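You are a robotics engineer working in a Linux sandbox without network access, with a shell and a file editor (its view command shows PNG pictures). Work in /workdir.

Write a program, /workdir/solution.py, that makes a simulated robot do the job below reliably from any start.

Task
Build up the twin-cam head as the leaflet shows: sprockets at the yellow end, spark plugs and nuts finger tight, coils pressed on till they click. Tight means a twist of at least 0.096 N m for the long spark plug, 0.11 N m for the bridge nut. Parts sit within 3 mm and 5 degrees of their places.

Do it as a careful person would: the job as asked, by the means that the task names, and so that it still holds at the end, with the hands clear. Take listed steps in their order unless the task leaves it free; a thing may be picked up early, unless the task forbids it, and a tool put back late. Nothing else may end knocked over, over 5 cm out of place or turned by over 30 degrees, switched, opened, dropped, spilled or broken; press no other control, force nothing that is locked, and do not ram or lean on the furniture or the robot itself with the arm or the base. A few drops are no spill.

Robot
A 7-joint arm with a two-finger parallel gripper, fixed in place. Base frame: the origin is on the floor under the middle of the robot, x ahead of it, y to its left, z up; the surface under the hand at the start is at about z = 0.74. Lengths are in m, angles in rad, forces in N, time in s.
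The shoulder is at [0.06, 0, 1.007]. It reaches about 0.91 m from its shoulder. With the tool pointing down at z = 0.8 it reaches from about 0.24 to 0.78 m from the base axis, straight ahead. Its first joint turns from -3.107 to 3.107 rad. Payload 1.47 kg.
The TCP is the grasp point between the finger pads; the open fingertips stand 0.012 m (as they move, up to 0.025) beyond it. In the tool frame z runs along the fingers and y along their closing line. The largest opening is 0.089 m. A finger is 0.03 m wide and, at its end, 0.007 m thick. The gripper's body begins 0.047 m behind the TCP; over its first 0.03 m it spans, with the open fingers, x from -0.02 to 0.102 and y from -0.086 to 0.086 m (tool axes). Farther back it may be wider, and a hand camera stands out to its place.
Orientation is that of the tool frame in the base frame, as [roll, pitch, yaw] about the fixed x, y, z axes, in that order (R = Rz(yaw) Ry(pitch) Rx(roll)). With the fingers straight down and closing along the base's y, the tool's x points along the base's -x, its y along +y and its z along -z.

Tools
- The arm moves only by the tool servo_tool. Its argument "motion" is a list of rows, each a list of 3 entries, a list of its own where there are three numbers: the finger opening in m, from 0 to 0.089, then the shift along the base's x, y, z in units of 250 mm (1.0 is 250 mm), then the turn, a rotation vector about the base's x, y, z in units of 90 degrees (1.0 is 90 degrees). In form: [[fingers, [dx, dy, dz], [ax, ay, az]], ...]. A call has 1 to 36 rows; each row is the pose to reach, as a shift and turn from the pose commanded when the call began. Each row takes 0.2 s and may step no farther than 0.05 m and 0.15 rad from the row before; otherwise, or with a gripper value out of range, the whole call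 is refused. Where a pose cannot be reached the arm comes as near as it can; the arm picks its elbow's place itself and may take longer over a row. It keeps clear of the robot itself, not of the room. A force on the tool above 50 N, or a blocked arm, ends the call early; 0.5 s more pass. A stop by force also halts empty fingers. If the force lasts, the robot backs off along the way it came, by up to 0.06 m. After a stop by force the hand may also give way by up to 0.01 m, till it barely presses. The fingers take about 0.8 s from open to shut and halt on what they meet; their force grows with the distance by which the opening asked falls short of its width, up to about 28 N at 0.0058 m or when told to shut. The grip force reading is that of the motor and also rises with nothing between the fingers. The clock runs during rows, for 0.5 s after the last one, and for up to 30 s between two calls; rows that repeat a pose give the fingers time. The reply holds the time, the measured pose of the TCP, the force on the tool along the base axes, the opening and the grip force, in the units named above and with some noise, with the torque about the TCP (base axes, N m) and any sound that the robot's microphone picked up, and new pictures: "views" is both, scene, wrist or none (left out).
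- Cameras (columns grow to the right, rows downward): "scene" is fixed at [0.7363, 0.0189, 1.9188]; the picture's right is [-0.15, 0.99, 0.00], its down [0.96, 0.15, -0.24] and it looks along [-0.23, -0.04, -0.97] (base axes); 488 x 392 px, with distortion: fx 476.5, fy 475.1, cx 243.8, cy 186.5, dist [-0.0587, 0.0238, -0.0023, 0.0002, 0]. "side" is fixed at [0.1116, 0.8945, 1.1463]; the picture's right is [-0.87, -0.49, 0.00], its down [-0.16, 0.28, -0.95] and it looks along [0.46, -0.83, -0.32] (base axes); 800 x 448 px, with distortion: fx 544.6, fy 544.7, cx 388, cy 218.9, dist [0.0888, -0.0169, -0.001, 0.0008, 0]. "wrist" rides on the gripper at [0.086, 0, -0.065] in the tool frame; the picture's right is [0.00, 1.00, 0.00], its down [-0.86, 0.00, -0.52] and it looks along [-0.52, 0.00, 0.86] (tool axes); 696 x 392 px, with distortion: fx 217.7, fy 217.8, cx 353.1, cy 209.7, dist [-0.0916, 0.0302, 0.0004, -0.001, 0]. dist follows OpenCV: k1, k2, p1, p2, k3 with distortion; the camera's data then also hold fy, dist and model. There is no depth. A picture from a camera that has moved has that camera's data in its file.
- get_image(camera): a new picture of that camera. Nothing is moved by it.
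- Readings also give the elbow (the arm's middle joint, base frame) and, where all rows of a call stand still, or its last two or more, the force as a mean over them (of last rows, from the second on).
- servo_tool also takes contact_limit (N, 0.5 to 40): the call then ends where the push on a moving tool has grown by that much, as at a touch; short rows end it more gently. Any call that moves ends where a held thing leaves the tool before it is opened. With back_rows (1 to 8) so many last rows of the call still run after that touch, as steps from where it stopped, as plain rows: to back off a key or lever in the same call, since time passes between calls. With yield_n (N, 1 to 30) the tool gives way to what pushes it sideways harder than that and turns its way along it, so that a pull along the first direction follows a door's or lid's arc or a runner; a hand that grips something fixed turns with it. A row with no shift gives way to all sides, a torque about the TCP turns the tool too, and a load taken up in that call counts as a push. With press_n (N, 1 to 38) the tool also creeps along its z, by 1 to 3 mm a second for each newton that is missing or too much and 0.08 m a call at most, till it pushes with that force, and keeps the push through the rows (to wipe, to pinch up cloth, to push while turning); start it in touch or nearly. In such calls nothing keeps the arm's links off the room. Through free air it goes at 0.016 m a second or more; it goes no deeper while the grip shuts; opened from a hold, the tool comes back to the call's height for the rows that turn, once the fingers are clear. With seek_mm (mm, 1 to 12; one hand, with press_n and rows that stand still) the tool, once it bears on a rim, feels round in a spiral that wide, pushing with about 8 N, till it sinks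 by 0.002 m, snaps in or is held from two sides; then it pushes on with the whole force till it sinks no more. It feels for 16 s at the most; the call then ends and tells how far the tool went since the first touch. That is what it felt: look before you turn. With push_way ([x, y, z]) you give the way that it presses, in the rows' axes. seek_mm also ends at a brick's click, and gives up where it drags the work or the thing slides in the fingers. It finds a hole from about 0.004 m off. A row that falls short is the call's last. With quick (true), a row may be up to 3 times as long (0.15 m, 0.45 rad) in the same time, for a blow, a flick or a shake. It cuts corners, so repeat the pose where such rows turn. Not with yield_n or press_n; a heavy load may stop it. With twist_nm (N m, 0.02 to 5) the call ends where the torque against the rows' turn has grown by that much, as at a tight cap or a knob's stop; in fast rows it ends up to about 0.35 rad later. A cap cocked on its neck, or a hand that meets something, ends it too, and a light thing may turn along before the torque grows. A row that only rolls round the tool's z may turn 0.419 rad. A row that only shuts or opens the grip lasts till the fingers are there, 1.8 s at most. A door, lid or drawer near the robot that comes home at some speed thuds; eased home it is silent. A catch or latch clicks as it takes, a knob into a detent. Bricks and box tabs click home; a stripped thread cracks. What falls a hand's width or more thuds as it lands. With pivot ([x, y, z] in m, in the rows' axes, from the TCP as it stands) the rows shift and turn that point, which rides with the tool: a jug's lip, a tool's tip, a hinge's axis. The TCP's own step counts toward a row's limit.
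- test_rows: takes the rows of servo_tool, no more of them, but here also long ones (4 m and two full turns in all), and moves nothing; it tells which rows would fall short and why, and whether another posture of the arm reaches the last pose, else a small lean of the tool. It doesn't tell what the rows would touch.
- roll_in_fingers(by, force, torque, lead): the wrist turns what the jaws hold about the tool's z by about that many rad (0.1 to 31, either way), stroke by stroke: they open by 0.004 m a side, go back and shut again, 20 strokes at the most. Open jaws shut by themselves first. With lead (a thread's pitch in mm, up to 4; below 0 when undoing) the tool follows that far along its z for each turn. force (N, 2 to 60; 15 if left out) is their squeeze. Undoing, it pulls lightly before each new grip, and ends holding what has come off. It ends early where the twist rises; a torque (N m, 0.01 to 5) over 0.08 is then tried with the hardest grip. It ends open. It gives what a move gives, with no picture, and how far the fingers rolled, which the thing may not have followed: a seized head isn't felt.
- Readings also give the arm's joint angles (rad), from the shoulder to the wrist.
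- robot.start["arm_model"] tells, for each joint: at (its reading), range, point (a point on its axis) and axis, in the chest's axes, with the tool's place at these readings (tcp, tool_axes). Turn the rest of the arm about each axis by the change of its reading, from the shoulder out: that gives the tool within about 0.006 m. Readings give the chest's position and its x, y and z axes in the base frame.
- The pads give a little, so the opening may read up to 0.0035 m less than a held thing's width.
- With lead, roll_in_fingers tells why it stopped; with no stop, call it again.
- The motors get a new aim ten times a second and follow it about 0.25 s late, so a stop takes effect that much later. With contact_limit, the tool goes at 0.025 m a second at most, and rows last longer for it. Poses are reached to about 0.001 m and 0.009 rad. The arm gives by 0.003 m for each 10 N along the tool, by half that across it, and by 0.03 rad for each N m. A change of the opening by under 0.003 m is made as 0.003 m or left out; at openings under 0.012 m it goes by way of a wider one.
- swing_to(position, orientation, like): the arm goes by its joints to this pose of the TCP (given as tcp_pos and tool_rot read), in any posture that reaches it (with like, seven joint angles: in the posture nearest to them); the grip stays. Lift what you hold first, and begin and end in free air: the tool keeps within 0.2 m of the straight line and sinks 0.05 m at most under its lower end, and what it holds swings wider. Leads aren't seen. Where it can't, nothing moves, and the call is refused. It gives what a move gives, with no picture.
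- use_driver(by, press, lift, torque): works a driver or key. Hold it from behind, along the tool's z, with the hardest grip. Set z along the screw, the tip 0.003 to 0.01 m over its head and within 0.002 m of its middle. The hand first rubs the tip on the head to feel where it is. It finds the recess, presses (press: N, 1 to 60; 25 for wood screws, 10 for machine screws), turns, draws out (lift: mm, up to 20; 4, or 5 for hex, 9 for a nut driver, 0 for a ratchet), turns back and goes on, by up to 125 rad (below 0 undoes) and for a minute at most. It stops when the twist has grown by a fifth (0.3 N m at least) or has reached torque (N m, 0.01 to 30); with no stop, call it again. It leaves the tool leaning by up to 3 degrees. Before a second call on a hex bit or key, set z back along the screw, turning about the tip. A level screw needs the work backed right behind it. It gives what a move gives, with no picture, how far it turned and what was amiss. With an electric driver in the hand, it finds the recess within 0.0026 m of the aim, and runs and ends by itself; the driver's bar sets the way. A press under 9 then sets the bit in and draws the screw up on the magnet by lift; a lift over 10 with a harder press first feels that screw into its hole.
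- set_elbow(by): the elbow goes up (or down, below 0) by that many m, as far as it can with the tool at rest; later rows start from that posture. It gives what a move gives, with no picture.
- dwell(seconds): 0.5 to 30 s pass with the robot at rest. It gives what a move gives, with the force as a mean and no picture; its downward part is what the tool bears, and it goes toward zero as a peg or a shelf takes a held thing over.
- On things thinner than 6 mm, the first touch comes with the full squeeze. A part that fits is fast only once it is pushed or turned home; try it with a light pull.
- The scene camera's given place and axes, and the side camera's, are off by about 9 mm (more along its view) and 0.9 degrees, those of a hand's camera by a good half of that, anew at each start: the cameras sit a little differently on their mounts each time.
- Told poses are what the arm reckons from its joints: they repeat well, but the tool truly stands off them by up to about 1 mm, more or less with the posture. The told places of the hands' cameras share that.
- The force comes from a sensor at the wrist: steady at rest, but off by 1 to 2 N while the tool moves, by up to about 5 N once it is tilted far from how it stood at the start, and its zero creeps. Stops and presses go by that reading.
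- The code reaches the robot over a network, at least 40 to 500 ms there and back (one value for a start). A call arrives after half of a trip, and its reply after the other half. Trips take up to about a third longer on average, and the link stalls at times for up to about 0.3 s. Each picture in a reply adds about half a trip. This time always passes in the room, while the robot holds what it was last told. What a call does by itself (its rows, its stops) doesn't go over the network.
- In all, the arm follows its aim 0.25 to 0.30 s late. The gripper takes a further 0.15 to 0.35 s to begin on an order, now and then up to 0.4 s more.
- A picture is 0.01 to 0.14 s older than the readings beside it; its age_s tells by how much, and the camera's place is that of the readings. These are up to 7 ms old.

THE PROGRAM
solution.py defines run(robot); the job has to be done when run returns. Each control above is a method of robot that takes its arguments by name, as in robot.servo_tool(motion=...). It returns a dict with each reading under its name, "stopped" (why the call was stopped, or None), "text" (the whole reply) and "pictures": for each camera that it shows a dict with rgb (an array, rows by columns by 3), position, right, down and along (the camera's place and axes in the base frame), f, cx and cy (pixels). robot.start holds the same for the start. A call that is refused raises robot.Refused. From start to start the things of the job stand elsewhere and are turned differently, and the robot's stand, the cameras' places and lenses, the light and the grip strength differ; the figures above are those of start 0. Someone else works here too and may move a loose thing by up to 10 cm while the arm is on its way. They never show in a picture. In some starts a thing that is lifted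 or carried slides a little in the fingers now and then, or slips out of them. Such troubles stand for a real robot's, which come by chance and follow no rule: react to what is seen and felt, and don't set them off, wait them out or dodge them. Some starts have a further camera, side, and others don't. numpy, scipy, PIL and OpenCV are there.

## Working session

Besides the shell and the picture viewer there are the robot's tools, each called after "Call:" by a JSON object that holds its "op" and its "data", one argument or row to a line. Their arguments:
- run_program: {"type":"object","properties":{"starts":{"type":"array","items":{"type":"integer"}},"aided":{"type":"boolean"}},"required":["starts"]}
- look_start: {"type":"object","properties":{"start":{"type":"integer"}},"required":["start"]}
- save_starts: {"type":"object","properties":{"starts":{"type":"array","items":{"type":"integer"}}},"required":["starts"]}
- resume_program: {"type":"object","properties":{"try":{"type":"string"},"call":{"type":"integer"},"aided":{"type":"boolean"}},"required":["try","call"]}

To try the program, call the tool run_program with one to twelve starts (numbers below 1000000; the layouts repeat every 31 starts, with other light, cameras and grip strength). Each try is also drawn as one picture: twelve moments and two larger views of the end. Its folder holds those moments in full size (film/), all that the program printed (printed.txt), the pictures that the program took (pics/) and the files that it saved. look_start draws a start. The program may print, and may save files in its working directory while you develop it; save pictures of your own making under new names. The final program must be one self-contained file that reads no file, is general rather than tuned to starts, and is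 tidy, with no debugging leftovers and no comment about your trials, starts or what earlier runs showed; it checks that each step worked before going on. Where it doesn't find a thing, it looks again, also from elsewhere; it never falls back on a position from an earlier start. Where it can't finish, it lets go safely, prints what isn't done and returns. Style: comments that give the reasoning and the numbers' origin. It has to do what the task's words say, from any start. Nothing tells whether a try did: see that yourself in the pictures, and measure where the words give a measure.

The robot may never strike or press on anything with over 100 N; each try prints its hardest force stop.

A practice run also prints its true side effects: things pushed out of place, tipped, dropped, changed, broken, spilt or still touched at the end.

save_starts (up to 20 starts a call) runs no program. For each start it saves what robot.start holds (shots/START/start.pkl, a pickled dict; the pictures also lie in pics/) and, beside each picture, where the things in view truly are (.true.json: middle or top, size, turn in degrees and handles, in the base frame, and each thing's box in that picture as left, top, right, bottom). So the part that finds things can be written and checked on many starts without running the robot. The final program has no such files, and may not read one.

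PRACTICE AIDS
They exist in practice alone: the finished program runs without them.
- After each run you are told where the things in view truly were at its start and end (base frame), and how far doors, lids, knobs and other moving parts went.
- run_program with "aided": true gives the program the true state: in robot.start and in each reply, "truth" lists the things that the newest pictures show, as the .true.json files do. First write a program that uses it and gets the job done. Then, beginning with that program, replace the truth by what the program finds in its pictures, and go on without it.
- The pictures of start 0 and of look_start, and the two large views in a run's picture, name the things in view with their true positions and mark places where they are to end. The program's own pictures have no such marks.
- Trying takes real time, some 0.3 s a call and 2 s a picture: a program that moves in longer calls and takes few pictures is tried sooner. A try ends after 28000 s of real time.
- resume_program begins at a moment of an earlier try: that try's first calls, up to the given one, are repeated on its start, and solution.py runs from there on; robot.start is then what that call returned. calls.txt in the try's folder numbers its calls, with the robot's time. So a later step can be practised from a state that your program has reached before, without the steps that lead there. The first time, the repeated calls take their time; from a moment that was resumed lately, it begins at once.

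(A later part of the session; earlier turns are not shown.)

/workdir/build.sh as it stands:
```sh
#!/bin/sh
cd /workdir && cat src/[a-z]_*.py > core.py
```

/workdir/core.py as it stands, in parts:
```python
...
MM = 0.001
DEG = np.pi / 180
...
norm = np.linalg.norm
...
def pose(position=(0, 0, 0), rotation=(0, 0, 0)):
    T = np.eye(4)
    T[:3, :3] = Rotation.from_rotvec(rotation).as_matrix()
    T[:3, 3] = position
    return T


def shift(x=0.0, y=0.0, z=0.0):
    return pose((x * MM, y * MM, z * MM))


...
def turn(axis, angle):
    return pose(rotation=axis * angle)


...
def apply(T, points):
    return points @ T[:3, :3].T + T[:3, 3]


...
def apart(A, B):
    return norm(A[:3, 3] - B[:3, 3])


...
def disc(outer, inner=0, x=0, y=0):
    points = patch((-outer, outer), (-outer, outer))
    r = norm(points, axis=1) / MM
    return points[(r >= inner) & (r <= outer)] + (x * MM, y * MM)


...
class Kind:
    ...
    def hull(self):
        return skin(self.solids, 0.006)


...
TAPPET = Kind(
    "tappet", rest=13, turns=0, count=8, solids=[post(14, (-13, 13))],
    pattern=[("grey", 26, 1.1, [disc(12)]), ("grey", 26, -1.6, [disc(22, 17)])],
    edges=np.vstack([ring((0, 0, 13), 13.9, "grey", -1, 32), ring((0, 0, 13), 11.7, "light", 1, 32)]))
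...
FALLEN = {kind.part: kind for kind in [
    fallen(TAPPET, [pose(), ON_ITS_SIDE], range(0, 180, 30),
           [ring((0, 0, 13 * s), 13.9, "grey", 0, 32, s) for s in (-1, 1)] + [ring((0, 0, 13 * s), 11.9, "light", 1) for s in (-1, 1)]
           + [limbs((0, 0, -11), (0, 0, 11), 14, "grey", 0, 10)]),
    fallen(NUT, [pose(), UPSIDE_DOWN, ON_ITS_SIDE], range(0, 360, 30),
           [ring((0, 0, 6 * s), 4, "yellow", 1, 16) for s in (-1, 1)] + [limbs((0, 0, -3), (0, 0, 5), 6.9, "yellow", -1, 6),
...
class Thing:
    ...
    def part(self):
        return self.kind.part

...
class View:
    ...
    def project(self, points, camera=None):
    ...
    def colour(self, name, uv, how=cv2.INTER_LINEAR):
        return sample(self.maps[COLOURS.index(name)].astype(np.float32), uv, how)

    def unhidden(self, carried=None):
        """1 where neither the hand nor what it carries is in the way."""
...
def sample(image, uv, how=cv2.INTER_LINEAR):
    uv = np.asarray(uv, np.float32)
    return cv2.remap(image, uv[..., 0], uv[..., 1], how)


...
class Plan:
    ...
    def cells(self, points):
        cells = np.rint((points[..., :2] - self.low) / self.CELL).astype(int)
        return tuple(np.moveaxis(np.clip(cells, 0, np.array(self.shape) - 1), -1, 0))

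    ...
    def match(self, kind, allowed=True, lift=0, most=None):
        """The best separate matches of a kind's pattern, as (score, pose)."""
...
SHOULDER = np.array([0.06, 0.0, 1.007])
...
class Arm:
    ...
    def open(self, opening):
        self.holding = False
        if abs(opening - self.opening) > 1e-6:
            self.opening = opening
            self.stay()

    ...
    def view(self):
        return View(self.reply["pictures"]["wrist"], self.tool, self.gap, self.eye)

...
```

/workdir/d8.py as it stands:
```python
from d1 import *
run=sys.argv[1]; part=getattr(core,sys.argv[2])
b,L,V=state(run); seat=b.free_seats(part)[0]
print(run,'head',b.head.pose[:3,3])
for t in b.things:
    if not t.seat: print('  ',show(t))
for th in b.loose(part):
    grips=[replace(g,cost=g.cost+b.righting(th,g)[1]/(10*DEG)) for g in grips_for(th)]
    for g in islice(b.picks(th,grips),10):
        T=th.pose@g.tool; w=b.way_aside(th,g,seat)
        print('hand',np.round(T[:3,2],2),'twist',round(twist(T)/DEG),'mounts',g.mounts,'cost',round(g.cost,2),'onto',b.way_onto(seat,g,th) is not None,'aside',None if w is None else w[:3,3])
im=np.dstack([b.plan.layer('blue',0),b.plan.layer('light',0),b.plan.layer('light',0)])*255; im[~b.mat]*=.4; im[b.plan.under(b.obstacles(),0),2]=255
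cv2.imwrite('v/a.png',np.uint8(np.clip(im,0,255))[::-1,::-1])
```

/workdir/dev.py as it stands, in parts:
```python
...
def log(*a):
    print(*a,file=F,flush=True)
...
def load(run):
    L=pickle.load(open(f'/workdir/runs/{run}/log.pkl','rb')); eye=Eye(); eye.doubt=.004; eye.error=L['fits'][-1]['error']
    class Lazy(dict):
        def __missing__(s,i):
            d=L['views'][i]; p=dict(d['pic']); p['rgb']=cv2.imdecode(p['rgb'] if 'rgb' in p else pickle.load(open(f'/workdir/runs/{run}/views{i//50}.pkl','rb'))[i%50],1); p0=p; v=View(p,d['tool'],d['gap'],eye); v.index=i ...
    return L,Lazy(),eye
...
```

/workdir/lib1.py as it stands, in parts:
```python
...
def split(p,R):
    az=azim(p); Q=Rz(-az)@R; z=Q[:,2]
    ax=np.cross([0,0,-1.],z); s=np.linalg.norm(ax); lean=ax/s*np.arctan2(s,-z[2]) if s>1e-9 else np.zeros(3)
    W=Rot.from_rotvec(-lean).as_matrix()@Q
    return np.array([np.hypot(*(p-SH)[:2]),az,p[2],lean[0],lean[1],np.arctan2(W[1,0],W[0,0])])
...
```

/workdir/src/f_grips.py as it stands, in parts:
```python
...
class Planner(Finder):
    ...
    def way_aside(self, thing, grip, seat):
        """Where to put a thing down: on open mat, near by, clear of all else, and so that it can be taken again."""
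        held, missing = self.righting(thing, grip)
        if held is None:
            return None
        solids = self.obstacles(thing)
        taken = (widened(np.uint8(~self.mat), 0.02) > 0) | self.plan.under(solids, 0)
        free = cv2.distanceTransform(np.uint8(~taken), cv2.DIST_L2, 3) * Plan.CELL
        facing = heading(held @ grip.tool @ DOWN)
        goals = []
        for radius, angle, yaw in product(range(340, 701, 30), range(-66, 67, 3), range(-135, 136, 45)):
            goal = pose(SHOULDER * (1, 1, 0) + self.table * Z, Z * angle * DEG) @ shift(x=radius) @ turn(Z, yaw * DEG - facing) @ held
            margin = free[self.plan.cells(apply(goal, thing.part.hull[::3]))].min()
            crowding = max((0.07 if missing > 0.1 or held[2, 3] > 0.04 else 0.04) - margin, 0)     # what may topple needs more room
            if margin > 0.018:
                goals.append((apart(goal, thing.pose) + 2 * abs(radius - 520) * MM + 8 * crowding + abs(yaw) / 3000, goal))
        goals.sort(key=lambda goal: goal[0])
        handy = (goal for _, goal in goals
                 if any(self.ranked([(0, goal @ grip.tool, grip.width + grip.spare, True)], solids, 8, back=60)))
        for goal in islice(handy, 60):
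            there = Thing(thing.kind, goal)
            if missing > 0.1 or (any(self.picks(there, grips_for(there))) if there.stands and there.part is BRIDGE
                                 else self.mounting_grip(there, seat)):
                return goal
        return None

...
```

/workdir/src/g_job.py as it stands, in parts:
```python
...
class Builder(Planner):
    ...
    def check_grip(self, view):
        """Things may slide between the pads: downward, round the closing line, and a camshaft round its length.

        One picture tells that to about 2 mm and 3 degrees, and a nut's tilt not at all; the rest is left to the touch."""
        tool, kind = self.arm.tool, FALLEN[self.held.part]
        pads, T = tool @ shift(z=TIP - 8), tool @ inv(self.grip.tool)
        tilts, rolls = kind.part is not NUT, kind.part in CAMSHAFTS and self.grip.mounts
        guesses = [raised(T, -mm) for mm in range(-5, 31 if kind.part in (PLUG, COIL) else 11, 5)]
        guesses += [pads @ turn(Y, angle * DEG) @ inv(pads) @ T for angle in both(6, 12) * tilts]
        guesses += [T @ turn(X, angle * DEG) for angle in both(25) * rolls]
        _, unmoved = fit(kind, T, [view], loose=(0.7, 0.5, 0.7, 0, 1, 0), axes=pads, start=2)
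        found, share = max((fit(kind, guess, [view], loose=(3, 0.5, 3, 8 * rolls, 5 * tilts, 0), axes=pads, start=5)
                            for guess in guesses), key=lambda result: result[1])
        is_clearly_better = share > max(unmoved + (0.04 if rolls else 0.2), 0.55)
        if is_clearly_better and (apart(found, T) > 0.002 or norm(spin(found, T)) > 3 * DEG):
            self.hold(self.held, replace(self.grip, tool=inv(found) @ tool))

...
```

```bash
cd /workdir; cat d12.py; ls runs | tail -30; cat dev.py
```

```text
from dev import *
import re
for run in sys.argv[1:]:
    L,V,eye=load(run)
    for l in open(f'runs/{run}/log.txt'):
        m=re.match(r'\s+grip \[(\d+)\] kept (\S+) best (\S+).*CHANGED',l)
        if not m: continue
        i=int(m[1]); fs=[f for f in L['fits'] if f['who']=='check_grip' and f['views']==[i]]
        T0=fs[0]['T0']; T1=max(fs[1:],key=lambda f:f['share'])['T']
        t=min(L['views'][i]['truth'],key=lambda x:norm(np.array(x['centre'])-T0[:3,3]))
        print(run,i,fs[0]['kind'],m[2],m[3],'lean',round(np.degrees(np.arccos(-L['views'][i]['tool'][2,2]))),'true',np.round((t['centre']-T0[:3,3])*1000),t['tilt'],'found',np.round((T1-T0)[:3,3]*1000),round(np.degrees(np.arccos(T1[2,2]))))
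017_start0
017_start1
018_start0
018_start1
019_start0
020_start1
021_start0
021_start2
021_start5
021_start8
022_start3
022_start4
022_start6
022_start7
022_start8
022_start9
023_start10
023_start11
023_start12
023_start3
023_start4
023_start6
024_start11
024_start13
024_start14
024_start15
024_start16
024_start17
024_start18
024_start19
"""development harness: logs views and fits"""
import sys,pickle,time,traceback,resource
sys.path.insert(0,'/workdir')
import numpy as np, core, cv2
from core import *
np.set_printoptions(precision=4,suppress=True,linewidth=170)
LOG=dict(views=[],fits=[]); F=None
def log(*a):
    print(*a,file=F,flush=True)
def caller():
    f=sys._getframe(2)
    while f.f_code.co_name in('look','move','g','look_at','<listcomp>','travel','look_round'): f=f.f_back
    return f.f_code.co_name
def kindname(kind):
    n=[n for n,v in vars(core).items() if v is kind]
    return n[0] if n else 'F_'+[n for n,v in vars(core).items() if v is kind.part][0]
def kind_of(name): return FALLEN[getattr(core,name[2:])] if name[:2]=='F_' else getattr(core,name)
def install(robot):
    global F
    F=open('log.txt','w')
    look0=Arm.view
    def look(self):
        v=look0(self); v.index=len(LOG['views']); p=dict(self.reply['pictures']['wrist']); p['rgb']=cv2.imencode('.png',p['rgb'])[1]
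        LOG['views'].append(dict(pic=p,tool=v.tool,gap=v.gap,truth=self.reply.get('truth'),time=self.reply['time'],q=self.reply['joint angles'],who=caller(),error=self.eye.error.copy()))
        log('  look',v.index,caller(),round(self.reply['time']),v.tool[:3,3],'q',np.round(self.reply['joint angles'],2)); return v
    Arm.view=look
    fit0=core.fit
    def fit(kind,T,views,loose=None,axes=None,obstacles=(),**k):
        k.update(loose=loose,axes=axes,obstacles=obstacles)
        T2,share=fit0(kind,T,views,**k); f=sys._getframe(1)
        while f.f_code.co_name in('matched','<genexpr>','<listcomp>','g'): f=f.f_back
        who=f.f_code.co_name
        LOG['fits'].append(dict(kind=kindname(kind),T0=T.copy(),T=T2.copy(),views=[v.index for v in views],share=share,who=who,k={a:b for a,b in k.items() if a!='carried'},error=views[0].eye.error.copy()))
        if who not in('take_stock','examine','check_grip') or who=='examine' and share>.4 and kind.part not in(INLET,EXHAUST): log('  fit',len(LOG['fits'])-1,who,kind.name,[v.index for v in views],T2[:3,3],'d',np.round((T2-T)[:3,3]*1000,1),np.round(spin(T,T2)/DEG,1),'share',round(share,2))
        return T2,share
    core.fit=fit
    note0=Arm.note
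    def note(self,r):
        if r['stopped'] or 'out of reach' in r['text'] or 'heard' in r['text']:
            log('  stop',sys._getframe(3).f_code.co_name,round(r['time']),r['tcp_pos'],'F',r['wrist_force'],'g',r['finger_gap'],r['stopped'],extra(r))
        elif sys._getframe(3).f_code.co_name=='screw': log('   stroke',round(r['time']),r['tcp_pos'],'F',r['wrist_force'],'T',r['ft_torque'],'g',r['finger_gap'],'q7',r['joint angles'][6])
        return note0(self,r)
    Arm.note=note
    sw=robot.swing_to
    def swing_to(**k):
        try: return sw(**k)
        except robot.Refused as e: log('  REFUSED',e,np.round(k['position'],3),np.round(k.get('like',0),2)); raise
    robot.swing_to=swing_to
def extra(o):
    return [l[:200] for l in o['text'].split('\n') if l.split(':')[0] not in ('time','tcp_pos','tool_rot','wrist_force','ft_torque','finger_gap','grasp_force','joint angles','elbow','chest position','chest axes',"joints allow a turn about the tool's z of") and not (o['stopped'] and o['stopped'] in l)]
def save():
    pics=[v['pic'].pop('rgb') for v in LOG['views']]
    for i in range(0,len(pics),50): pickle.dump(pics[i:i+50],open(f'views{i//50}.pkl','wb'))
    pickle.dump(LOG,open('log.pkl','wb'))
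def load(run):
    L=pickle.load(open(f'/workdir/runs/{run}/log.pkl','rb')); eye=Eye(); eye.doubt=.004; eye.error=L['fits'][-1]['error']
    class Lazy(dict):
        def __missing__(s,i):
            d=L['views'][i]; p=dict(d['pic']); p['rgb']=cv2.imdecode(p['rgb'] if 'rgb' in p else pickle.load(open(f'/workdir/runs/{run}/views{i//50}.pkl','rb'))[i%50],1); p0=p; v=View(p,d['tool'],d['gap'],eye); v.index=i; v.truth=d['truth']; v.pic=p0; s[i]=v; return v
    return L,Lazy(),eye
def offline(run,views=range(10)):
    L,V,eye=load(run)
    class FakeArm: pass
    a=FakeArm(); a.eye=eye; a.gap=.089; a.tool=V[0].tool; b=Builder(a)
    T=[f for f in L['fits'] if f['who']=='calibrate'][-1]['T']; b.table=T[2,3]-.08
    b.head=Thing(HEAD,b.yellow_end_first(T,[V[i] for i in range(10)]))
    if views: b.take_stock([V[i] for i in views])
    return b,L,V
def show(th): return f"{kindname(th.kind)} {np.round(th.pose[:3,3],4)} z{np.round(th.pose[:3,2],2)} x{np.round(th.pose[:3,0],2)}"+(f' seat {SEATS.index(th.seat)}' if th.seat else '')
def trace(cls,*names):
    for n in names:
        def wrapit(f,n=n):
            def g(self,*a,**k):
                t=time.time(); arm=getattr(self,'arm',self); lab=''
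                if a and isinstance(a[0],Seat): lab=f'{SEATS.index(a[0])} {a[0].part.name}'
                if a and isinstance(a[0],Thing): lab=show(a[0])
                if n=='search': lab=a[0].name+' '+(show(a[1]) if len(a)>1 else '')
                if n=='put_down': lab=f'{np.round(a[0][:3,3],3)} z{np.round(a[0][:3,2],2)}'
                if n=='take': T=a[0].pose@a[1].tool; lab+=f' hand{np.round(T[:3,2],2)} twist {twist(T)/DEG:.0f} mounts {a[1].mounts}'
                if n in('fill','take','free_hand','put_down','search','examine'): log('>>',n,lab,round(arm.reply['time']))
                if n=='check_grip': before=self.grip; nf=len(LOG['fits'])
                try: r=f(self,*a,**k)
                except (Trouble,Missing) as e:
                    if not getattr(e,'shown',0): log('!! TROUBLE',n,e,round(arm.reply['time'])); e.shown=1
                    raise
                except Exception: log(traceback.format_exc()); raise
                if n=='take_stock':
                    for th in self.things: log('   ',th.kind.name,th.pose[:3,3],round(heading(th.pose@inv(th.kind.stance))/DEG))
                if n=='check_grip':
                    fs=LOG['fits'][nf:]; D=self.grip.tool@inv(before.tool)
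                    log('   grip',fs[0]['views'],'kept',round(fs[0]['share'],2),'best',round(max(x['share'] for x in fs[1:]),2),'gap',arm.gap,'' if self.grip is before else f'CHANGED {np.round(D[:3,3]*1000,1)} {np.round(spin(pose(),D)/DEG,1)}')
                if n=='examine': log('   found',show(a[0]),round(a[0].share,2))
                if n=='calibrate': log('eye',arm.eye.error,'table',round(self.table,4),'head',self.head.pose[:3,3],round(heading(self.head.pose)/DEG,2))
                if n in('shut','insert','screw','stay') and (n!='stay' or 'press_n' in k): log('  ',n,k or '',arm.tool[:3,3],'gap',arm.gap,'F',arm.reply['wrist_force'],'T',arm.reply['ft_torque'],round(a[0].rolled,2) if n=='screw' else '',extra(arm.reply))
                if n=='fill': log('   real',round(time.time()-t),'rss',resource.getrusage(0).ru_maxrss//1024); LOG.setdefault('states',[]).append([(kindname(t.kind),t.pose.copy(),t.seat and SEATS.index(t.seat)) for t in self.things])
                return r
            return g
        setattr(cls,n,wrapit(getattr(cls,n)))
def main(robot,job=None):
    install(robot); trace(Builder,'fill','bring','finish','take','free_hand','put_down','take_stock','calibrate','insert','screw','search','examine','check_grip'); trace(Arm,'shut','stay')
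    try: (job or core.run)(robot)
    except Exception: log(traceback.format_exc()); raise
    finally: save()
```

```bash
cd /workdir; python3 d12.py $(cd runs; ls -d 023* 024*) 2>&1 | cut -c1-150; cat > d16.py <<'E'
from dev import *
import re
# real slides: truth at check_grip vs assumed
for run in sys.argv[1:]:
    L,V,eye=load(run)
    for l in open(f'runs/{run}/log.txt'):
        m=re.match(r'\s+grip \[(\d+)\] kept (\S+) best (\S+)',l)
        if not m: continue
        i=int(m[1]); fs=[f for f in L['fits'] if f['who']=='check_grip' and f['views']==[i]]
        T0=fs[0]['T0']
        if not L['views'][i]['truth'] or 'NUT' in fs[0]['kind']: continue
        t=min(L['views'][i]['truth'],key=lambda x:norm(np.array(x['centre'])-T0[:3,3]))
        d=(t['centre']-T0[:3,3])*1000
        if 'TAPPET' in fs[0]['kind'] and (norm(d)>2 or t['tilt']>3): print(run,i,fs[0]['kind'],m[2],m[3],np.round(d),t['tilt'],'CHANGED' in l)
E
python3 d16.py $(cd runs; ls -d 023* 024*) | head -40
```

```text
023_start10 66 F_TAPPET 0.57 0.78 lean 22 true [ 0. -1. -0.] 0 found [-7. -0. -5.] 21
023_start3 80 F_TAPPET 0.47 0.97 lean 52 true [ 0.  1. -0.] 0 found [ 0.  1. -4.] 3
023_start3 157 F_COIL 0.52 0.73 lean 52 true [ 6. -3.  1.] 1 found [2. 3. 1.] 8
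023_start3 169 F_COIL 0.62 1.0 lean 3 true [ 7.  2. -1.] 87 found [-2.  3. -5.] 90
023_start4 79 F_TAPPET 0.6 0.83 lean 30 true [ 0. -0.  1.] 1 found [-2. -2. -5.] 10
023_start6 72 F_TAPPET 0.54 0.9 lean 58 true [ 1. -1. -1.] 1 found [ 3. -1. -7.] 3
024_start11 61 F_TAPPET 0.63 0.85 lean 0 true [ 0. -1. -1.] 0 found [-0. -2. -3.] 1
024_start11 88 F_EXHAUST 0.18 0.61 lean 19 true [ 4. -9. -4.] 10 found [-1.  1. -7.] 9
024_start13 72 F_TAPPET 0.66 0.88 lean 30 true [ 1.  0. -1.] 0 found [-1. -1. -2.] 6
024_start14 61 F_TAPPET 0.67 0.88 lean 0 true [-0. -0. -0.] 0 found [-0. -2. -2.] 1
024_start16 90 F_TAPPET 0.49 0.77 lean 22 true [ 0.  1. -1.] 0 found [-5. -5. -8.] 19
024_start16 132 F_BRIDGE 0.31 0.71 lean 18 true [1. 1. 0.] 5 found [ 2.  1. -2.] 1
024_start19 73 F_TAPPET 0.64 0.91 lean 22 true [ 0.  0. -1.] 0 found [-5. -1. -5.] 15
023_start10 55 F_TAPPET 0.95 0.95 [ 1. -2. -0.] 0 False
023_start6 72 F_TAPPET 0.54 0.9 [ 1. -1. -1.] 1 True
024_start17 44 F_TAPPET 0.85 0.86 [-2. -0.  1.] 0 False
024_start19 93 F_TAPPET 0.88 0.73 [2. 1. 1.] 0 False
```

```bash
cd /workdir; python3 - <<'E'
import re
p='src/f_grips.py'; s=open(p).read()
old=s[s.index("        goals = []\n        for radius, angle, yaw in product(range(340, 701, 30)"):s.index("        goals.sort(")]
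new='''        yaws = np.arange(-135, 136, 15) * DEG
        turned = np.array([turn(Z, yaw - facing) @ held for yaw in yaws])
        wanted = 0.07 if missing > 0.1 or held[2, 3] > 0.04 else 0.04       # what may topple needs more room
        goals = []
        for radius, angle in product(range(340, 761, 30), range(-66, 67, 3)):
            place = pose(SHOULDER * (1, 1, 0) + self.table * Z, Z * angle * DEG) @ shift(x=radius)
            for yaw, goal in zip(yaws, place @ turned):
                margin = free[self.plan.cells(apply(goal, thing.part.hull[::3]))].min()
                if margin > 0.018:
                    cost = apart(goal, thing.pose) + 2 * abs(radius - 520) * MM + 8 * max(wanted - margin, 0) + abs(yaw) / 50
                    goals.append((cost, goal))
'''
s=s.replace(old,new)
open(p,'w').write(s)
p='src/g_job.py'; s=open(p).read()
old='''        tool, kind = self.arm.tool, FALLEN[self.held.part]
        pads, T'''
new='''        tool, kind = self.arm.tool, FALLEN[self.held.part]
        if kind.part is TAPPET:     # the fingers hide too much of it
            return
        pads, T'''
assert old in s
s=s.replace(old,new); open(p,'w').write(s)
E
./build.sh; time python3 d8.py 024_start17 EXHAUST | tail -2; grep -h "TROUBLE" runs/02[1-4]*/log.txt | sed 's/[0-9]*$//' | sort | uniq -c | sort -rn | head -30
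```

```text
   NUT [0.5477 0.3198 0.7463] z[0. 0. 1.] x[1. 0. 0.]
hand [ 0.46 -0.58 -0.67] twist 42 mounts False cost 4.23 onto False aside [ 0.5194 -0.5673  0.7638]
     28 !! TROUBLE bring there is no way to take the exhaust camshaft 
     27 !! TROUBLE bring there is no way to take the tappet 
     14 !! TROUBLE bring there is no way to take the bridge 
     11 !! TROUBLE take it slipped out of the fingers 
      6 !! TROUBLE insert it slipped out of the fingers 
      5 !! TROUBLE take the fingers touched something beside the nut 
      2 !! TROUBLE take the tappet is not where it was expected 
      1 !! TROUBLE take the fingers touched something beside the tappet 
      1 !! TROUBLE take the fingers shut to 25 mm on the coil 
      1 !! TROUBLE take the bridge is not where it was expected 
      1 !! TROUBLE screw the nut is not where it was expected 
real	0m17.948s
user	0m21.122s
sys	0m0.781s
```

```bash
cd /workdir; sed -i "s/                if n=='check_grip':\$/                if n=='check_grip' and len(LOG['fits'])>nf:/" dev.py; grep -n "check_grip" dev.py | cut -c1-120; cat solution.py; timeout 500 python3 mock.py 017_start1 2>&1 | tail -5
```

```text
34:        if who not in('take_stock','examine','check_grip') or who=='examine' and share>.4 and kind.part not in(INLET,
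81:                if n=='check_grip': before=self.grip; nf=len(LOG['fits'])
89:                if n=='check_grip' and len(LOG['fits'])>nf:
100:    install(robot); trace(Builder,'fill','bring','finish','take','free_hand','put_down','take_stock','calibrate','in
import sys; sys.path.insert(0,'/workdir')
import dev
def run(robot): dev.main(robot)
inlet camshaft: the inlet camshaft does not sit
inlet camshaft: the inlet camshaft does not sit
inlet camshaft: the inlet camshaft does not sit
Not done: inlet camshaft, exhaust camshaft, bridge, bridge, nut, nut, nut, nut, coil, coil
sim 1477 real 45
```

```bash
cd /workdir; grep -n "turned_to" mock.py; grep -n -A16 "^def turned_to_sprocket" src/c_vision.py; cat d13.py
```

```text
37:core.turned_to_connector=core.turned_to_shim=lambda T,v:T
289:def turned_to_sprocket(T, views):
290-    """A camshaft's pose with x toward the end that shows the dark sprocket and no mat: its lobes are the same both ways round."""
291-    def darkness(T):
292-        face = apply(T @ shift(x=115), np.pad(disc(33, 20), ((0, 0), (1, 0))))
293-        pixels = [view.project(face)[None] for view in views]
294-        return sum(np.mean((view.colour("dark", uv) - view.colour("green", uv) / 2) * sample(view.unhidden(), uv))
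295-                   for view, uv in zip(views, pixels))
296-
297-    return max(T, T @ turn(Z, np.pi), key=darkness)
from d1 import *
b,L,V=state('024_start17'); th=b.loose(EXHAUST)[0]
g=next(b.picks(th,grips_for(th))); print(b.righting(th,g))
```

```bash
cd /workdir; sed -i 's/core.turned_to_connector=core.turned_to_shim=/core.turned_to_sprocket=core.turned_to_connector=core.turned_to_shim=/' mock.py; cat > d17.py <<'E'
from dev import *
def darkness(T,views):
    face = apply(T @ shift(x=115), np.pad(disc(33, 20), ((0, 0), (1, 0))))
    pixels = [view.project(face)[None] for view in views]
    return sum(np.mean((view.colour("dark", uv) - view.colour("green", uv) / 2) * sample(view.unhidden(), uv)) for view, uv in zip(views, pixels))/len(views)
for run in sys.argv[1:]:
    L,V,eye=load(run); out=[]
    for f in L['fits']:
        if f['who'] in('confirm','locate') and f['kind'].split('_')[-1] in('INLET','EXHAUST') and f['share']>.4:
            vs=[V[i] for i in f['views']]; out.append(f"{f['who'][0]} {darkness(f['T'],vs):.2f}/{darkness(f['T']@turn(Z,np.pi),vs):.2f}")
    print(run,out[:7])
E
python3 d17.py $(cd runs; ls -d 023* 024*); timeout 500 python3 mock.py 017_start1 2>&1 | tail -3
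```

```text
023_start10 ['l 0.72/-0.01', 'c 0.72/-0.10', 'l 0.61/-0.17', 'c 0.70/-0.16']
023_start11 ['l 0.76/-0.24', 'c 0.58/-0.17', 'l 0.62/-0.06', 'l 0.60/-0.06', 'l 0.61/-0.06', 'l 0.61/-0.06', 'l 0.60/-0.06']
023_start12 ['l 0.72/-0.15', 'c 0.68/-0.10', 'l 0.74/-0.22', 'c 0.70/-0.15']
023_start3 ['l 0.75/-0.33', 'c 0.52/-0.29', 'l 0.73/-0.33', 'c 0.69/-0.23']
023_start4 ['l 0.74/-0.20', 'c 0.54/-0.29', 'l 0.72/-0.27', 'c 0.72/-0.23']
023_start6 ['l 0.74/-0.08', 'c 0.72/-0.07', 'l 0.64/-0.15', 'c 0.71/-0.18']
024_start11 ['l 0.76/-0.24', 'c 0.59/-0.16', 'l 0.63/-0.06', 'c 0.70/-0.22']
024_start13 ['l 0.73/-0.22', 'c 0.59/-0.33', 'l 0.74/-0.15', 'c 0.69/-0.30']
024_start14 ['l 0.73/-0.24', 'c 0.46/-0.34', 'l 0.05/-0.43', 'c 0.69/-0.36']
024_start15 ['l 0.72/-0.17', 'c 0.54/-0.26', 'l 0.32/-0.29', 'c 0.68/-0.23']
024_start16 ['l 0.73/-0.14', 'c 0.48/-0.31', 'l 0.83/-0.43', 'c 0.70/-0.22']
024_start17 ['l 0.73/-0.19', 'c 0.61/-0.29']
024_start18 ['l 0.74/-0.08', 'c 0.72/-0.08', 'l 0.75/-0.11', 'c 0.08/0.33']
024_start19 ['l 0.74/-0.16', 'c 0.61/-0.18', 'l 0.73/-0.20', 'c 0.72/-0.16']
The head is built up.
sim 1465 real 55
```

Call:
{"op": "run_program", "data": {
  "starts": [17,18,20,1],
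  "aided": true
}}

```text
start 17: the program ran to its end; ended at 2298 s after 847 calls; force stops 0; side effects: none; picture: runs/025_start17/film.png
truly, at the start (base frame, m): bucket tappet middle [0.749, 0.115, 0.753], turned 94.0 degrees; bucket tappet middle [0.458, 0.33, 0.753], turned -58.0 degrees; bucket tappet middle [0.742, -0.003, 0.753], turned 41.0 degrees; bucket tappet middle [0.373, 0.295, 0.753], turned -92.0 degrees; bucket tappet middle [0.395, 0.083, 0.753], turned 14.0 degrees; bucket tappet middle [0.509, 0.125, 0.753], turned 143.0 degrees; bucket tappet middle [0.464, 0.385, 0.753], turned -114.0 degrees; bucket tappet middle [0.566, 0.406, 0.753], turned 166.0 degrees; inlet camshaft middle [0.582, -0.412, 0.783], turned -87.0 degrees; exhaust camshaft middle [0.81, -0.403, 0.764], turned -72.0 degrees; cam bridge middle [0.415, -0.05, 0.752], turned 146.0 degrees; cam bridge middle [0.465, 0.229, 0.752], turned -91.0 degrees; long spark plug middle [0.441, -0.235, 0.788], turned -92.0 degrees; long spark plug middle [0.439, -0.295, 0.788], turned -92.0 degrees; pencil coil middle [0.459, -0.428, 0.76], turned 113.0 degrees; pencil coil middle [0.469, -0.481, 0.754], turned 32.0 degrees
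truly, at the end (base frame, m): bucket tappet middle [0.615, -0.072, 0.819], turned 34.0 degrees; bucket tappet middle [0.615, 0.008, 0.819], turned -28.0 degrees; bucket tappet middle [0.615, -0.029, 0.819], turned 87.0 degrees; bucket tappet middle [0.525, 0.008, 0.819], turned 148.0 degrees; bucket tappet middle [0.525, -0.072, 0.819], turned -1.0 degrees; bucket tappet middle [0.525, -0.028, 0.819], turned 112.0 degrees; bucket tappet middle [0.525, -0.108, 0.819], turned -86.0 degrees; bucket tappet middle [0.615, -0.109, 0.819], turned 46.0 degrees; inlet camshaft middle [0.525, -0.068, 0.847], turned -90.0 degrees; exhaust camshaft middle [0.615, -0.06, 0.847], turned -90.0 degrees; cam bridge middle [0.57, 0.042, 0.86], turned -90.0 degrees; cam bridge middle [0.57, -0.142, 0.86], turned -90.0 degrees; long spark plug middle [0.57, -0.01, 0.848], turned -55.0 degrees; long spark plug middle [0.57, -0.09, 0.848], turned -56.0 degrees; pencil coil middle [0.563, -0.01, 0.894], turned -90.0 degrees; pencil coil middle [0.563, -0.09, 0.894], turned -90.0 degrees
exhaust camshaft: there is no way to take the exhaust camshaft
The head is built up.

start 18: the program ran to its end; ended at 4062 s after 1921 calls; force stops 0; side effects: none; picture: runs/025_start18/film.png
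truly, at the start (base frame, m): bucket tappet middle [0.467, 0.177, 0.753], turned -106.0 degrees; bucket tappet middle [0.619, -0.199, 0.753], turned 91.0 degrees; bucket tappet middle [0.4, 0.054, 0.753], turned 58.0 degrees; bucket tappet middle [0.346, 0.223, 0.753], turned 178.0 degrees; bucket tappet middle [0.758, -0.037, 0.753], turned 76.0 degrees; bucket tappet middle [0.554, 0.185, 0.753], turned -113.0 degrees; bucket tappet middle [0.274, 0.017, 0.753], turned -106.0 degrees; bucket tappet middle [0.318, -0.207, 0.753], turned 41.0 degrees; inlet camshaft middle [0.453, -0.569, 0.783], turned -101.0 degrees; exhaust camshaft middle [0.543, -0.578, 0.783], turned -101.0 degrees; cam bridge middle [0.261, -0.244, 0.752], turned 177.0 degrees; cam bridge middle [0.384, -0.059, 0.752], turned -70.0 degrees; long spark plug middle [0.289, -0.517, 0.788], turned -80.0 degrees; long spark plug middle [0.299, -0.576, 0.788], turned -80.0 degrees; pencil coil middle [0.272, -0.728, 0.754], turned -61.0 degrees; pencil coil middle [0.364, -0.753, 0.76], turned -40.0 degrees
truly, at the end (base frame, m): bucket tappet middle [0.467, 0.177, 0.753], turned -106.0 degrees; bucket tappet middle [0.619, -0.199, 0.753], turned 91.0 degrees; bucket tappet middle [0.4, 0.054, 0.753], turned 58.0 degrees; bucket tappet middle [0.346, 0.223, 0.753], turned 178.0 degrees; bucket tappet middle [0.758, -0.037, 0.753], turned 76.0 degrees; bucket tappet middle [0.554, 0.185, 0.753], turned -113.0 degrees; bucket tappet middle [0.274, 0.017, 0.753], turned -106.0 degrees; bucket tappet middle [0.318, -0.207, 0.753], turned 41.0 degrees; inlet camshaft middle [0.453, -0.569, 0.783], turned -101.0 degrees; exhaust camshaft middle [0.543, -0.578, 0.783], turned -101.0 degrees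; cam bridge middle [0.261, -0.244, 0.752], turned 177.0 degrees; cam bridge middle [0.384, -0.059, 0.752], turned -70.0 degrees; long spark plug middle [0.301, -0.56, 0.748], turned 47.0 degrees; long spark plug middle [0.47, -0.26, 0.848], turned -36.0 degrees; pencil coil middle [0.272, -0.728, 0.754], turned -61.0 degrees; pencil coil middle [0.36, -0.75, 0.754], turned 139.0 degrees
spark plug: the spark plug stops -6 mm from its seat
spark plug: it slipped out of the fingers
spark plug: the spark plug is not where it was expected
spark plug: the spark plug is not where it was expected
spark plug: the spark plug is not where it was expected
spark plug: the spark plug is not where it was expected
spark plug: the spark plug is not where it was expected
spark plug: the spark plug is not where it was expected
spark plug: the spark plug is not where it was expected
spark plug: the spark plug is not where it was expected
spark plug: there is no way to take the spark plug
spark plug: there is no way to take the spark plug
spark plug: there is no way to take the spark plug
spark plug: there is no way to take the spark plug
spark plug: there is no way to take the spark plug
spark plug: there is no way to take the spark plug
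Not done: spark plug, tappet, tappet, tappet, tappet, tappet, tappet, tappet, tappet, inlet camshaft, exhaust camshaft, bridge, bridge, nut, nut, nut, nut, coil, coil

start 20: the program ran to its end; ended at 2711 s after 982 calls; force stops 0; side effects: none; picture: runs/025_start20/film.png
truly, at the start (base frame, m): bucket tappet middle [0.637, 0.357, 0.753], turned 149.0 degrees; bucket tappet middle [0.667, -0.065, 0.753], turned 145.0 degrees; bucket tappet middle [0.333, 0.134, 0.753], turned -157.0 degrees; bucket tappet middle [0.493, 0.178, 0.753], turned -169.0 degrees; bucket tappet middle [0.338, 0.248, 0.753], turned 0.0 degrees; bucket tappet middle [0.672, 0.055, 0.753], turned -15.0 degrees; bucket tappet middle [0.343, -0.115, 0.753], turned -55.0 degrees; bucket tappet middle [0.536, 0.065, 0.753], turned 159.0 degrees; inlet camshaft middle [0.535, -0.431, 0.783], turned -93.0 degrees; exhaust camshaft middle [0.71, -0.452, 0.768], turned 140.0 degrees; cam bridge middle [0.394, 0.077, 0.752], turned -82.0 degrees; cam bridge middle [0.441, 0.423, 0.752], turned -65.0 degrees; long spark plug middle [0.417, -0.311, 0.788], turned -93.0 degrees; long spark plug middle [0.413, -0.371, 0.788], turned -93.0 degrees; pencil coil middle [0.362, -0.505, 0.761], turned -149.0 degrees; pencil coil middle [0.46, -0.568, 0.754], turned 62.0 degrees
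truly, at the end (base frame, m): bucket tappet middle [0.565, -0.159, 0.819], turned 44.0 degrees; bucket tappet middle [0.565, -0.078, 0.819], turned 100.0 degrees; bucket tappet middle [0.565, -0.042, 0.819], turned -112.0 degrees; bucket tappet middle [0.475, -0.042, 0.819], turned 99.0 degrees; bucket tappet middle [0.475, -0.158, 0.819], turned -149.0 degrees; bucket tappet middle [0.565, -0.122, 0.819], turned -59.0 degrees; bucket tappet middle [0.475, -0.078, 0.819], turned -43.0 degrees; bucket tappet middle [0.475, -0.122, 0.819], turned 83.0 degrees; inlet camshaft middle [0.475, -0.118, 0.847], turned -90.0 degrees; exhaust camshaft middle [0.565, -0.11, 0.847], turned -90.0 degrees; cam bridge middle [0.52, -0.008, 0.86], turned -90.0 degrees; cam bridge middle [0.52, -0.193, 0.86], turned -90.0 degrees; long spark plug middle [0.52, -0.06, 0.848], turned -42.0 degrees; long spark plug middle [0.52, -0.14, 0.848], turned -56.0 degrees; pencil coil middle [0.373, -0.272, 0.754], turned 23.0 degrees; pencil coil middle [0.513, -0.06, 0.894], turned -90.0 degrees
coil: it slipped out of the fingers
coil: it slipped out of the fingers
coil: there is no way to take the coil
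coil: there is no way to take the coil
coil: there is no way to take the coil
coil: there is no way to take the coil
coil: there is no way to take the coil
coil: there is no way to take the coil
coil: there is no way to take the coil
coil: there is no way to take the coil
coil: there is no way to take the coil
coil: there is no way to take the coil
coil: there is no way to take the coil
coil: there is no way to take the coil
coil: there is no way to take the coil
coil: there is no way to take the coil
Not done: coil

start 1: the program ran to its end; ended at 2150 s after 846 calls; force stops 0; side effects: none; picture: runs/025_start1/film.png
truly, at the start (base frame, m): bucket tappet middle [0.371, 0.338, 0.753], turned -77.0 degrees; bucket tappet middle [0.709, 0.154, 0.753], turned -45.0 degrees; bucket tappet middle [0.698, 0.011, 0.753], turned -105.0 degrees; bucket tappet middle [0.467, 0.156, 0.753], turned -4.0 degrees; bucket tappet middle [0.329, 0.176, 0.753], turned -127.0 degrees; bucket tappet middle [0.717, 0.424, 0.753], turned 92.0 degrees; bucket tappet middle [0.347, 0.425, 0.753], turned -121.0 degrees; bucket tappet middle [0.633, 0.48, 0.753], turned 103.0 degrees; inlet camshaft middle [0.503, -0.357, 0.783], turned -89.0 degrees; exhaust camshaft middle [0.676, -0.405, 0.768], turned 140.0 degrees; cam bridge middle [0.388, 0.045, 0.752], turned -168.0 degrees; cam bridge middle [0.434, 0.265, 0.752], turned -83.0 degrees; long spark plug middle [0.376, -0.191, 0.788], turned -86.0 degrees; long spark plug middle [0.379, -0.251, 0.788], turned -86.0 degrees; pencil coil middle [0.377, -0.318, 0.799], turned -86.0 degrees; pencil coil middle [0.325, -0.395, 0.754], turned 58.0 degrees
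truly, at the end (base frame, m): bucket tappet middle [0.475, 0.058, 0.819], turned 163.0 degrees; bucket tappet middle [0.565, -0.022, 0.819], turned -75.0 degrees; bucket tappet middle [0.565, 0.022, 0.819], turned -151.0 degrees; bucket tappet middle [0.475, 0.022, 0.819], turned -110.0 degrees; bucket tappet middle [0.475, -0.022, 0.819], turned -157.0 degrees; bucket tappet middle [0.475, -0.058, 0.819], turned 123.0 degrees; bucket tappet middle [0.565, 0.058, 0.819], turned -106.0 degrees; bucket tappet middle [0.565, -0.058, 0.819], turned -17.0 degrees; inlet camshaft middle [0.475, -0.019, 0.847], turned -90.0 degrees; exhaust camshaft middle [0.565, -0.01, 0.847], turned -90.0 degrees; cam bridge middle [0.521, -0.093, 0.86], turned 90.0 degrees; cam bridge middle [0.52, 0.091, 0.86], turned -90.0 degrees; long spark plug middle [0.52, 0.04, 0.848], turned -49.0 degrees; long spark plug middle [0.52, -0.04, 0.848], turned -36.0 degrees; pencil coil middle [0.514, 0.04, 0.894], turned -90.0 degrees; pencil coil middle [0.514, -0.04, 0.894], turned -90.0 degrees
The head is built up.
```

```bash
cd /workdir; grep -n "" runs/025_start18/log.txt | grep -v "stroke\|  look" | sed -n '26,110p' | cut -c1-210
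```

```text
43:    nut [0.3167 0.1514 0.7471] 0
44:    nut [0.4493 0.0142 0.7472] 0
46:  fit 43 look_over head [17] [ 0.4704 -0.3004  0.8212] d [ 0.  -0.1  0.1] [ 0.   0.  -0.1] share 0.99
47:>> fill 0 spark plug 94
49:  fit 44 locate spark plug [18] [ 0.2899 -0.5175  0.7893] d [ 0.1 -0.4  0. ] [ 0. -0. -0.] share 0.75
50:>> take PLUG [ 0.2899 -0.5175  0.7893] z[-0. -0.  1.] x[ 1. -0.  0.] hand[ 0.  0. -1.] twist -6 mounts True 102
52:  fit 45 take spark plug [19] [ 0.2903 -0.5177  0.7893] d [ 0.4 -0.3 -0. ] [ 0.  -0.1 -0. ] share 0.88
53:  fit 46 take spark plug [18, 19] [ 0.2901 -0.5174  0.7892] d [ 0.2  0.  -0.1] [ 0.2 -0.1  0. ] share 0.78
54:   shut  [ 0.2893 -0.5168  0.8151] gap 0.0105 F [-0.2, 0.1, 0.4] T [-0.02, 0.0, 0.0]  ['mean force: [-0.06, 0.11, 0.41]']
56:   grip [20] kept 0.48 best 0.89 gap 0.0105 CHANGED [ 1.  -1.4 -6.6] [-2.1 -1.2 -0. ]
58:   grip [21] kept 0.0 best 0.74 gap 0.0105 CHANGED [-0.2  0.6 30.3] [2.  1.2 0. ]
59:!! TROUBLE insert the spark plug stops -6 mm from its seat 129
60:>> free_hand  129
61:>> put_down [ 0.29  -0.517  0.789] z[-0. -0.  1.] 129
63:  stop feel 138 [0.2906, -0.5182, 0.8352] F [-0.4, 0.0, 0.7] g 0.0 stopped in row 10: the held thing left the tool; the commanded pose is now the measured one []
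64:!! TROUBLE put_down it slipped out of the fingers 138
65:>> free_hand  138
66:>> search spark plug F_PLUG [ 0.2903 -0.5174  0.7855] z[-0.01 -0.    1.  ] x[1.   0.   0.01] 139
69:>> examine LYING_PLUG [ 0.3024 -0.5619  0.7491] z[ 0.69 -0.72  0.  ] x[ 0. -0. -1.] 147
73:!! TROUBLE examine the spark plug is not where it was expected 163
75:>> examine PLUG [ 0.5604 -0.1204  0.7891] z[0. 0. 1.] x[1. 0. 0.] 173
79:!! TROUBLE examine the spark plug is not where it was expected 189
81:>> examine PLUG [ 0.3149 -0.5669  0.8011] z[0. 0. 1.] x[1. 0. 0.] 199
85:!! TROUBLE examine the spark plug is not where it was expected 217
97:>> examine PLUG [ 0.3237 -0.3695  0.7891] z[0. 0. 1.] x[1. 0. 0.] 260
101:  fit 93 examine spark plug [46, 47, 48, 49] [ 0.3245 -0.3684  0.7974] d [0.9 0.1 8.2] [-1.9 -2.3 -1.1] share 0.59
102:   found F_PLUG [ 0.3245 -0.3684  0.7974] z[-0.04  0.03  1.  ] x[ 1.   -0.02  0.04] 0.59
104:>> examine F_PLUG [ 0.3245 -0.3684  0.7974] z[-0.04  0.03  1.  ] x[ 1.   -0.02  0.04] 283
108:  fit 97 examine spark plug [50, 51, 52, 53] [ 0.3244 -0.3683  0.796 ] d [0.8 0.1 6.9] [-0.9 -1.6 -0.1] share 0.55
109:  fit 99 examine spark plug [50, 51, 52, 53] [ 0.3245 -0.3684  0.7967] d [-0.   0.  -0.6] [ 0.4 -0.  -0.3] share 0.59
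110:   found F_PLUG [ 0.3245 -0.3684  0.7967] z[-0.04  0.03  1.  ] x[ 1.   -0.02  0.04] 0.59
111:>> take F_PLUG [ 0.3245 -0.3684  0.7967] z[-0.04  0.03  1.  ] x[ 1.   -0.02  0.04] hand[ 0.04 -0.03 -1.  ] twist 7 mounts True 298
113:  fit 100 take spark plug [54] [ 0.3244 -0.3679  0.7978] d [-0.1  0.5  1. ] [ 1.2  2.2 -0. ] share 0.68
114:  fit 101 take spark plug [50, 51, 52, 53, 54] [ 0.3249 -0.3684  0.7975] d [0.4 0.  0.8] [-0.6 -0.2 -0. ] share 0.54
115:   shut  [ 0.3236 -0.3679  0.8234] gap 0.0105 F [-0.5, 0.2, 0.4] T [-0.06, -0.02, 0.0]  ['mean force: [-0.42, 0.25, 0.37]']
117:   grip [55] kept 0.57 best 0.62 gap 0.0105 
119:   grip [56] kept 0.71 best 0.83 gap 0.0105 
120:  stop feel 327 [0.4711, -0.2607, 0.902] F [-0.1, 0.0, 0.6] g 0.0105 stopped in row 9: the force on the tool changed by as much as was asked; the commanded pose now lies on the row's line, as far along as t
121:  stop stay 337 [0.4691, -0.2597, 0.8887] F [0.2, -0.1, 1.0] g 0.0105 stopped in row 2: it sank and bears again, or is held from two sides; the commanded pose is now the measured one ['mean force: [0.88, 0.
122:   stay {'press_n': 8, 'seek_mm': 4, 'push_way': [0, 0, -1]} [ 0.4691 -0.2597  0.8887] gap 0.0105 F [0.2, -0.1, 1.0] T [-0.07, -0.1, 0.03]  ['mean force: [0.88, 0.42, 7.06]', 'the tool went since the first 
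123:  stop feel 338 [0.4691, -0.2597, 0.8887] F [0.0, 0.1, 1.0] g 0.0105 stopped in row 3: the force on the tool changed by as much as was asked; the commanded pose now lies on the row's line, as far along as t
124:   insert  [ 0.4691 -0.2597  0.8886] gap 0.0185 F [-0.4, 0.3, 0.4] T [-0.05, -0.07, 0.02]  ['mean force: [-0.37, 0.15, 0.58]']
134:  fit 128 look_over head [57] [ 0.4701 -0.3005  0.8213] d [-0.3 -0.1  0.2] [ 0.  0. -0.] share 0.98
135:   real 345 rss 438
136:>> fill 1 spark plug 420
138:  fit 129 locate spark plug [58] [ 0.3002 -0.5759  0.7893] d [0. 0. 0.] [ 0.  0. -0.] share 0.0
139:>> examine PLUG [ 0.3002 -0.5759  0.7893] z[ 0. -0.  1.] x[ 1.  0. -0.] 428
143:!! TROUBLE examine the spark plug is not where it was expected 444
144:>> free_hand  444
145:>> search spark plug PLUG [ 0.3002 -0.5759  0.7893] z[ 0. -0.  1.] x[ 1.  0. -0.] 444
148:>> examine LYING_PLUG [ 0.3016 -0.5611  0.7491] z[ 0.69 -0.72  0.  ] x[ 0. -0. -1.] 451
152:!! TROUBLE examine the spark plug is not where it was expected 468
154:>> examine PLUG [ 0.3176 -0.5796  0.7891] z[0. 0. 1.] x[1. 0. 0.] 473
158:!! TROUBLE examine the spark plug is not where it was expected 490
160:>> examine PLUG [ 0.5706 -0.1791  0.7891] z[0. 0. 1.] x[1. 0. 0.] 500
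164:  fit 146 examine spark plug [71, 72, 73, 74] [ 0.5469 -0.1977  0.7802] d [ 0.8 -0.6 -8.9] [-2.4  3.5  0.5] share 0.52
165:!! TROUBLE examine the spark plug is not where it was expected 515
177:>> examine PLUG [ 0.3419 -0.2115  0.8011] z[0. 0. 1.] x[1. 0. 0.] 558
181:!! TROUBLE examine the spark plug is not where it was expected 569
183:>> examine PLUG [ 0.3009 -0.5405  0.7891] z[0. 0. 1.] x[1. 0. 0.] 577
187:  fit 151 examine spark plug [89, 90, 91, 92] [ 0.3068 -0.5615  0.7605] d [  4.9  -1.  -13.7] [-2.6 -2.4 -1.7] share 0.57
188:   found F_PLUG [ 0.3068 -0.5615  0.7605] z[ 0.68 -0.73 -0.04] x[-0.03  0.03 -1.  ] 0.57
190:>> examine PLUG [ 0.3174 -0.5555  0.7891] z[0. 0. 1.] x[1. 0. 0.] 596
194:!! TROUBLE examine the spark plug is not where it was expected 613
196:  fit 159 look_over head [97] [ 0.4703 -0.3006  0.8212] d [-0.1 -0.3  0. ] [ 0.  0. -0.] share 0.99
198:>> examine F_PLUG [ 0.284  -0.2419  0.7491] z[0.57 0.82 0.  ] x[ 0.  0. -1.] 629
202:  fit 162 examine spark plug [98, 99, 100, 101] [ 0.2673 -0.2169  0.8092] d [-2.7 -1.5 -4. ] [0.  5.4 1.5] share 0.5
203:   found F_PLUG [ 0.2673 -0.2169  0.8092] z[0.09 0.   1.  ] x[ 1.    0.03 -0.09] 0.5
205:>> examine F_PLUG [ 0.4347 -0.2803  0.8296] z[0.37 0.93 0.  ] x[ 0.  0. -1.] 656
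209:!! TROUBLE examine the spark plug is not where it was expected 673
211:>> examine F_PLUG [ 0.4049 -0.3867  0.8635] z[0.71 0.71 0.  ] x[ 0.  0. -1.] 681
215:!! TROUBLE examine the spark plug is not where it was expected 696
221:>> examine PLUG [ 0.7349 -0.0268  0.8011] z[0. 0. 1.] x[1. 0. 0.] 740
225:!! TROUBLE examine the spark plug is not where it was expected 756
227:>> examine PLUG [ 0.3809 -0.0688  0.8251] z[0. 0. 1.] x[1. 0. 0.] 764
231:!! TROUBLE examine the spark plug is not where it was expected 780
233:>> examine PLUG [ 0.2839 -0.5613  0.7891] z[0. 0. 1.] x[1. 0. 0.] 788
237:!! TROUBLE examine the spark plug is not where it was expected 805
249:>> examine PLUG [0.4218 0.0666 0.8251] z[0. 0. 1.] x[1. 0. 0.] 846
253:!! TROUBLE examine the spark plug is not where it was expected 857
255:>> examine LYING_PLUG [ 0.2713 -0.2544  0.7851] z[-0.04 -1.    0.  ] x[-0. -0. -1.] 866
259:  fit 196 examine spark plug [140, 141, 142, 143] [ 0.2665 -0.217   0.8271] d [-2.8 -1.6  1.9] [5.9 3.5 0. ] share 0.43
260:!! TROUBLE examine the spark plug is not where it was expected 885
262:>> examine LYING_PLUG [ 0.3158 -0.5449  0.7851] z[ 0.71 -0.7   0.  ] x[ 0. -0. -1.] 893
266:!! TROUBLE examine the spark plug is not where it was expected 902
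```

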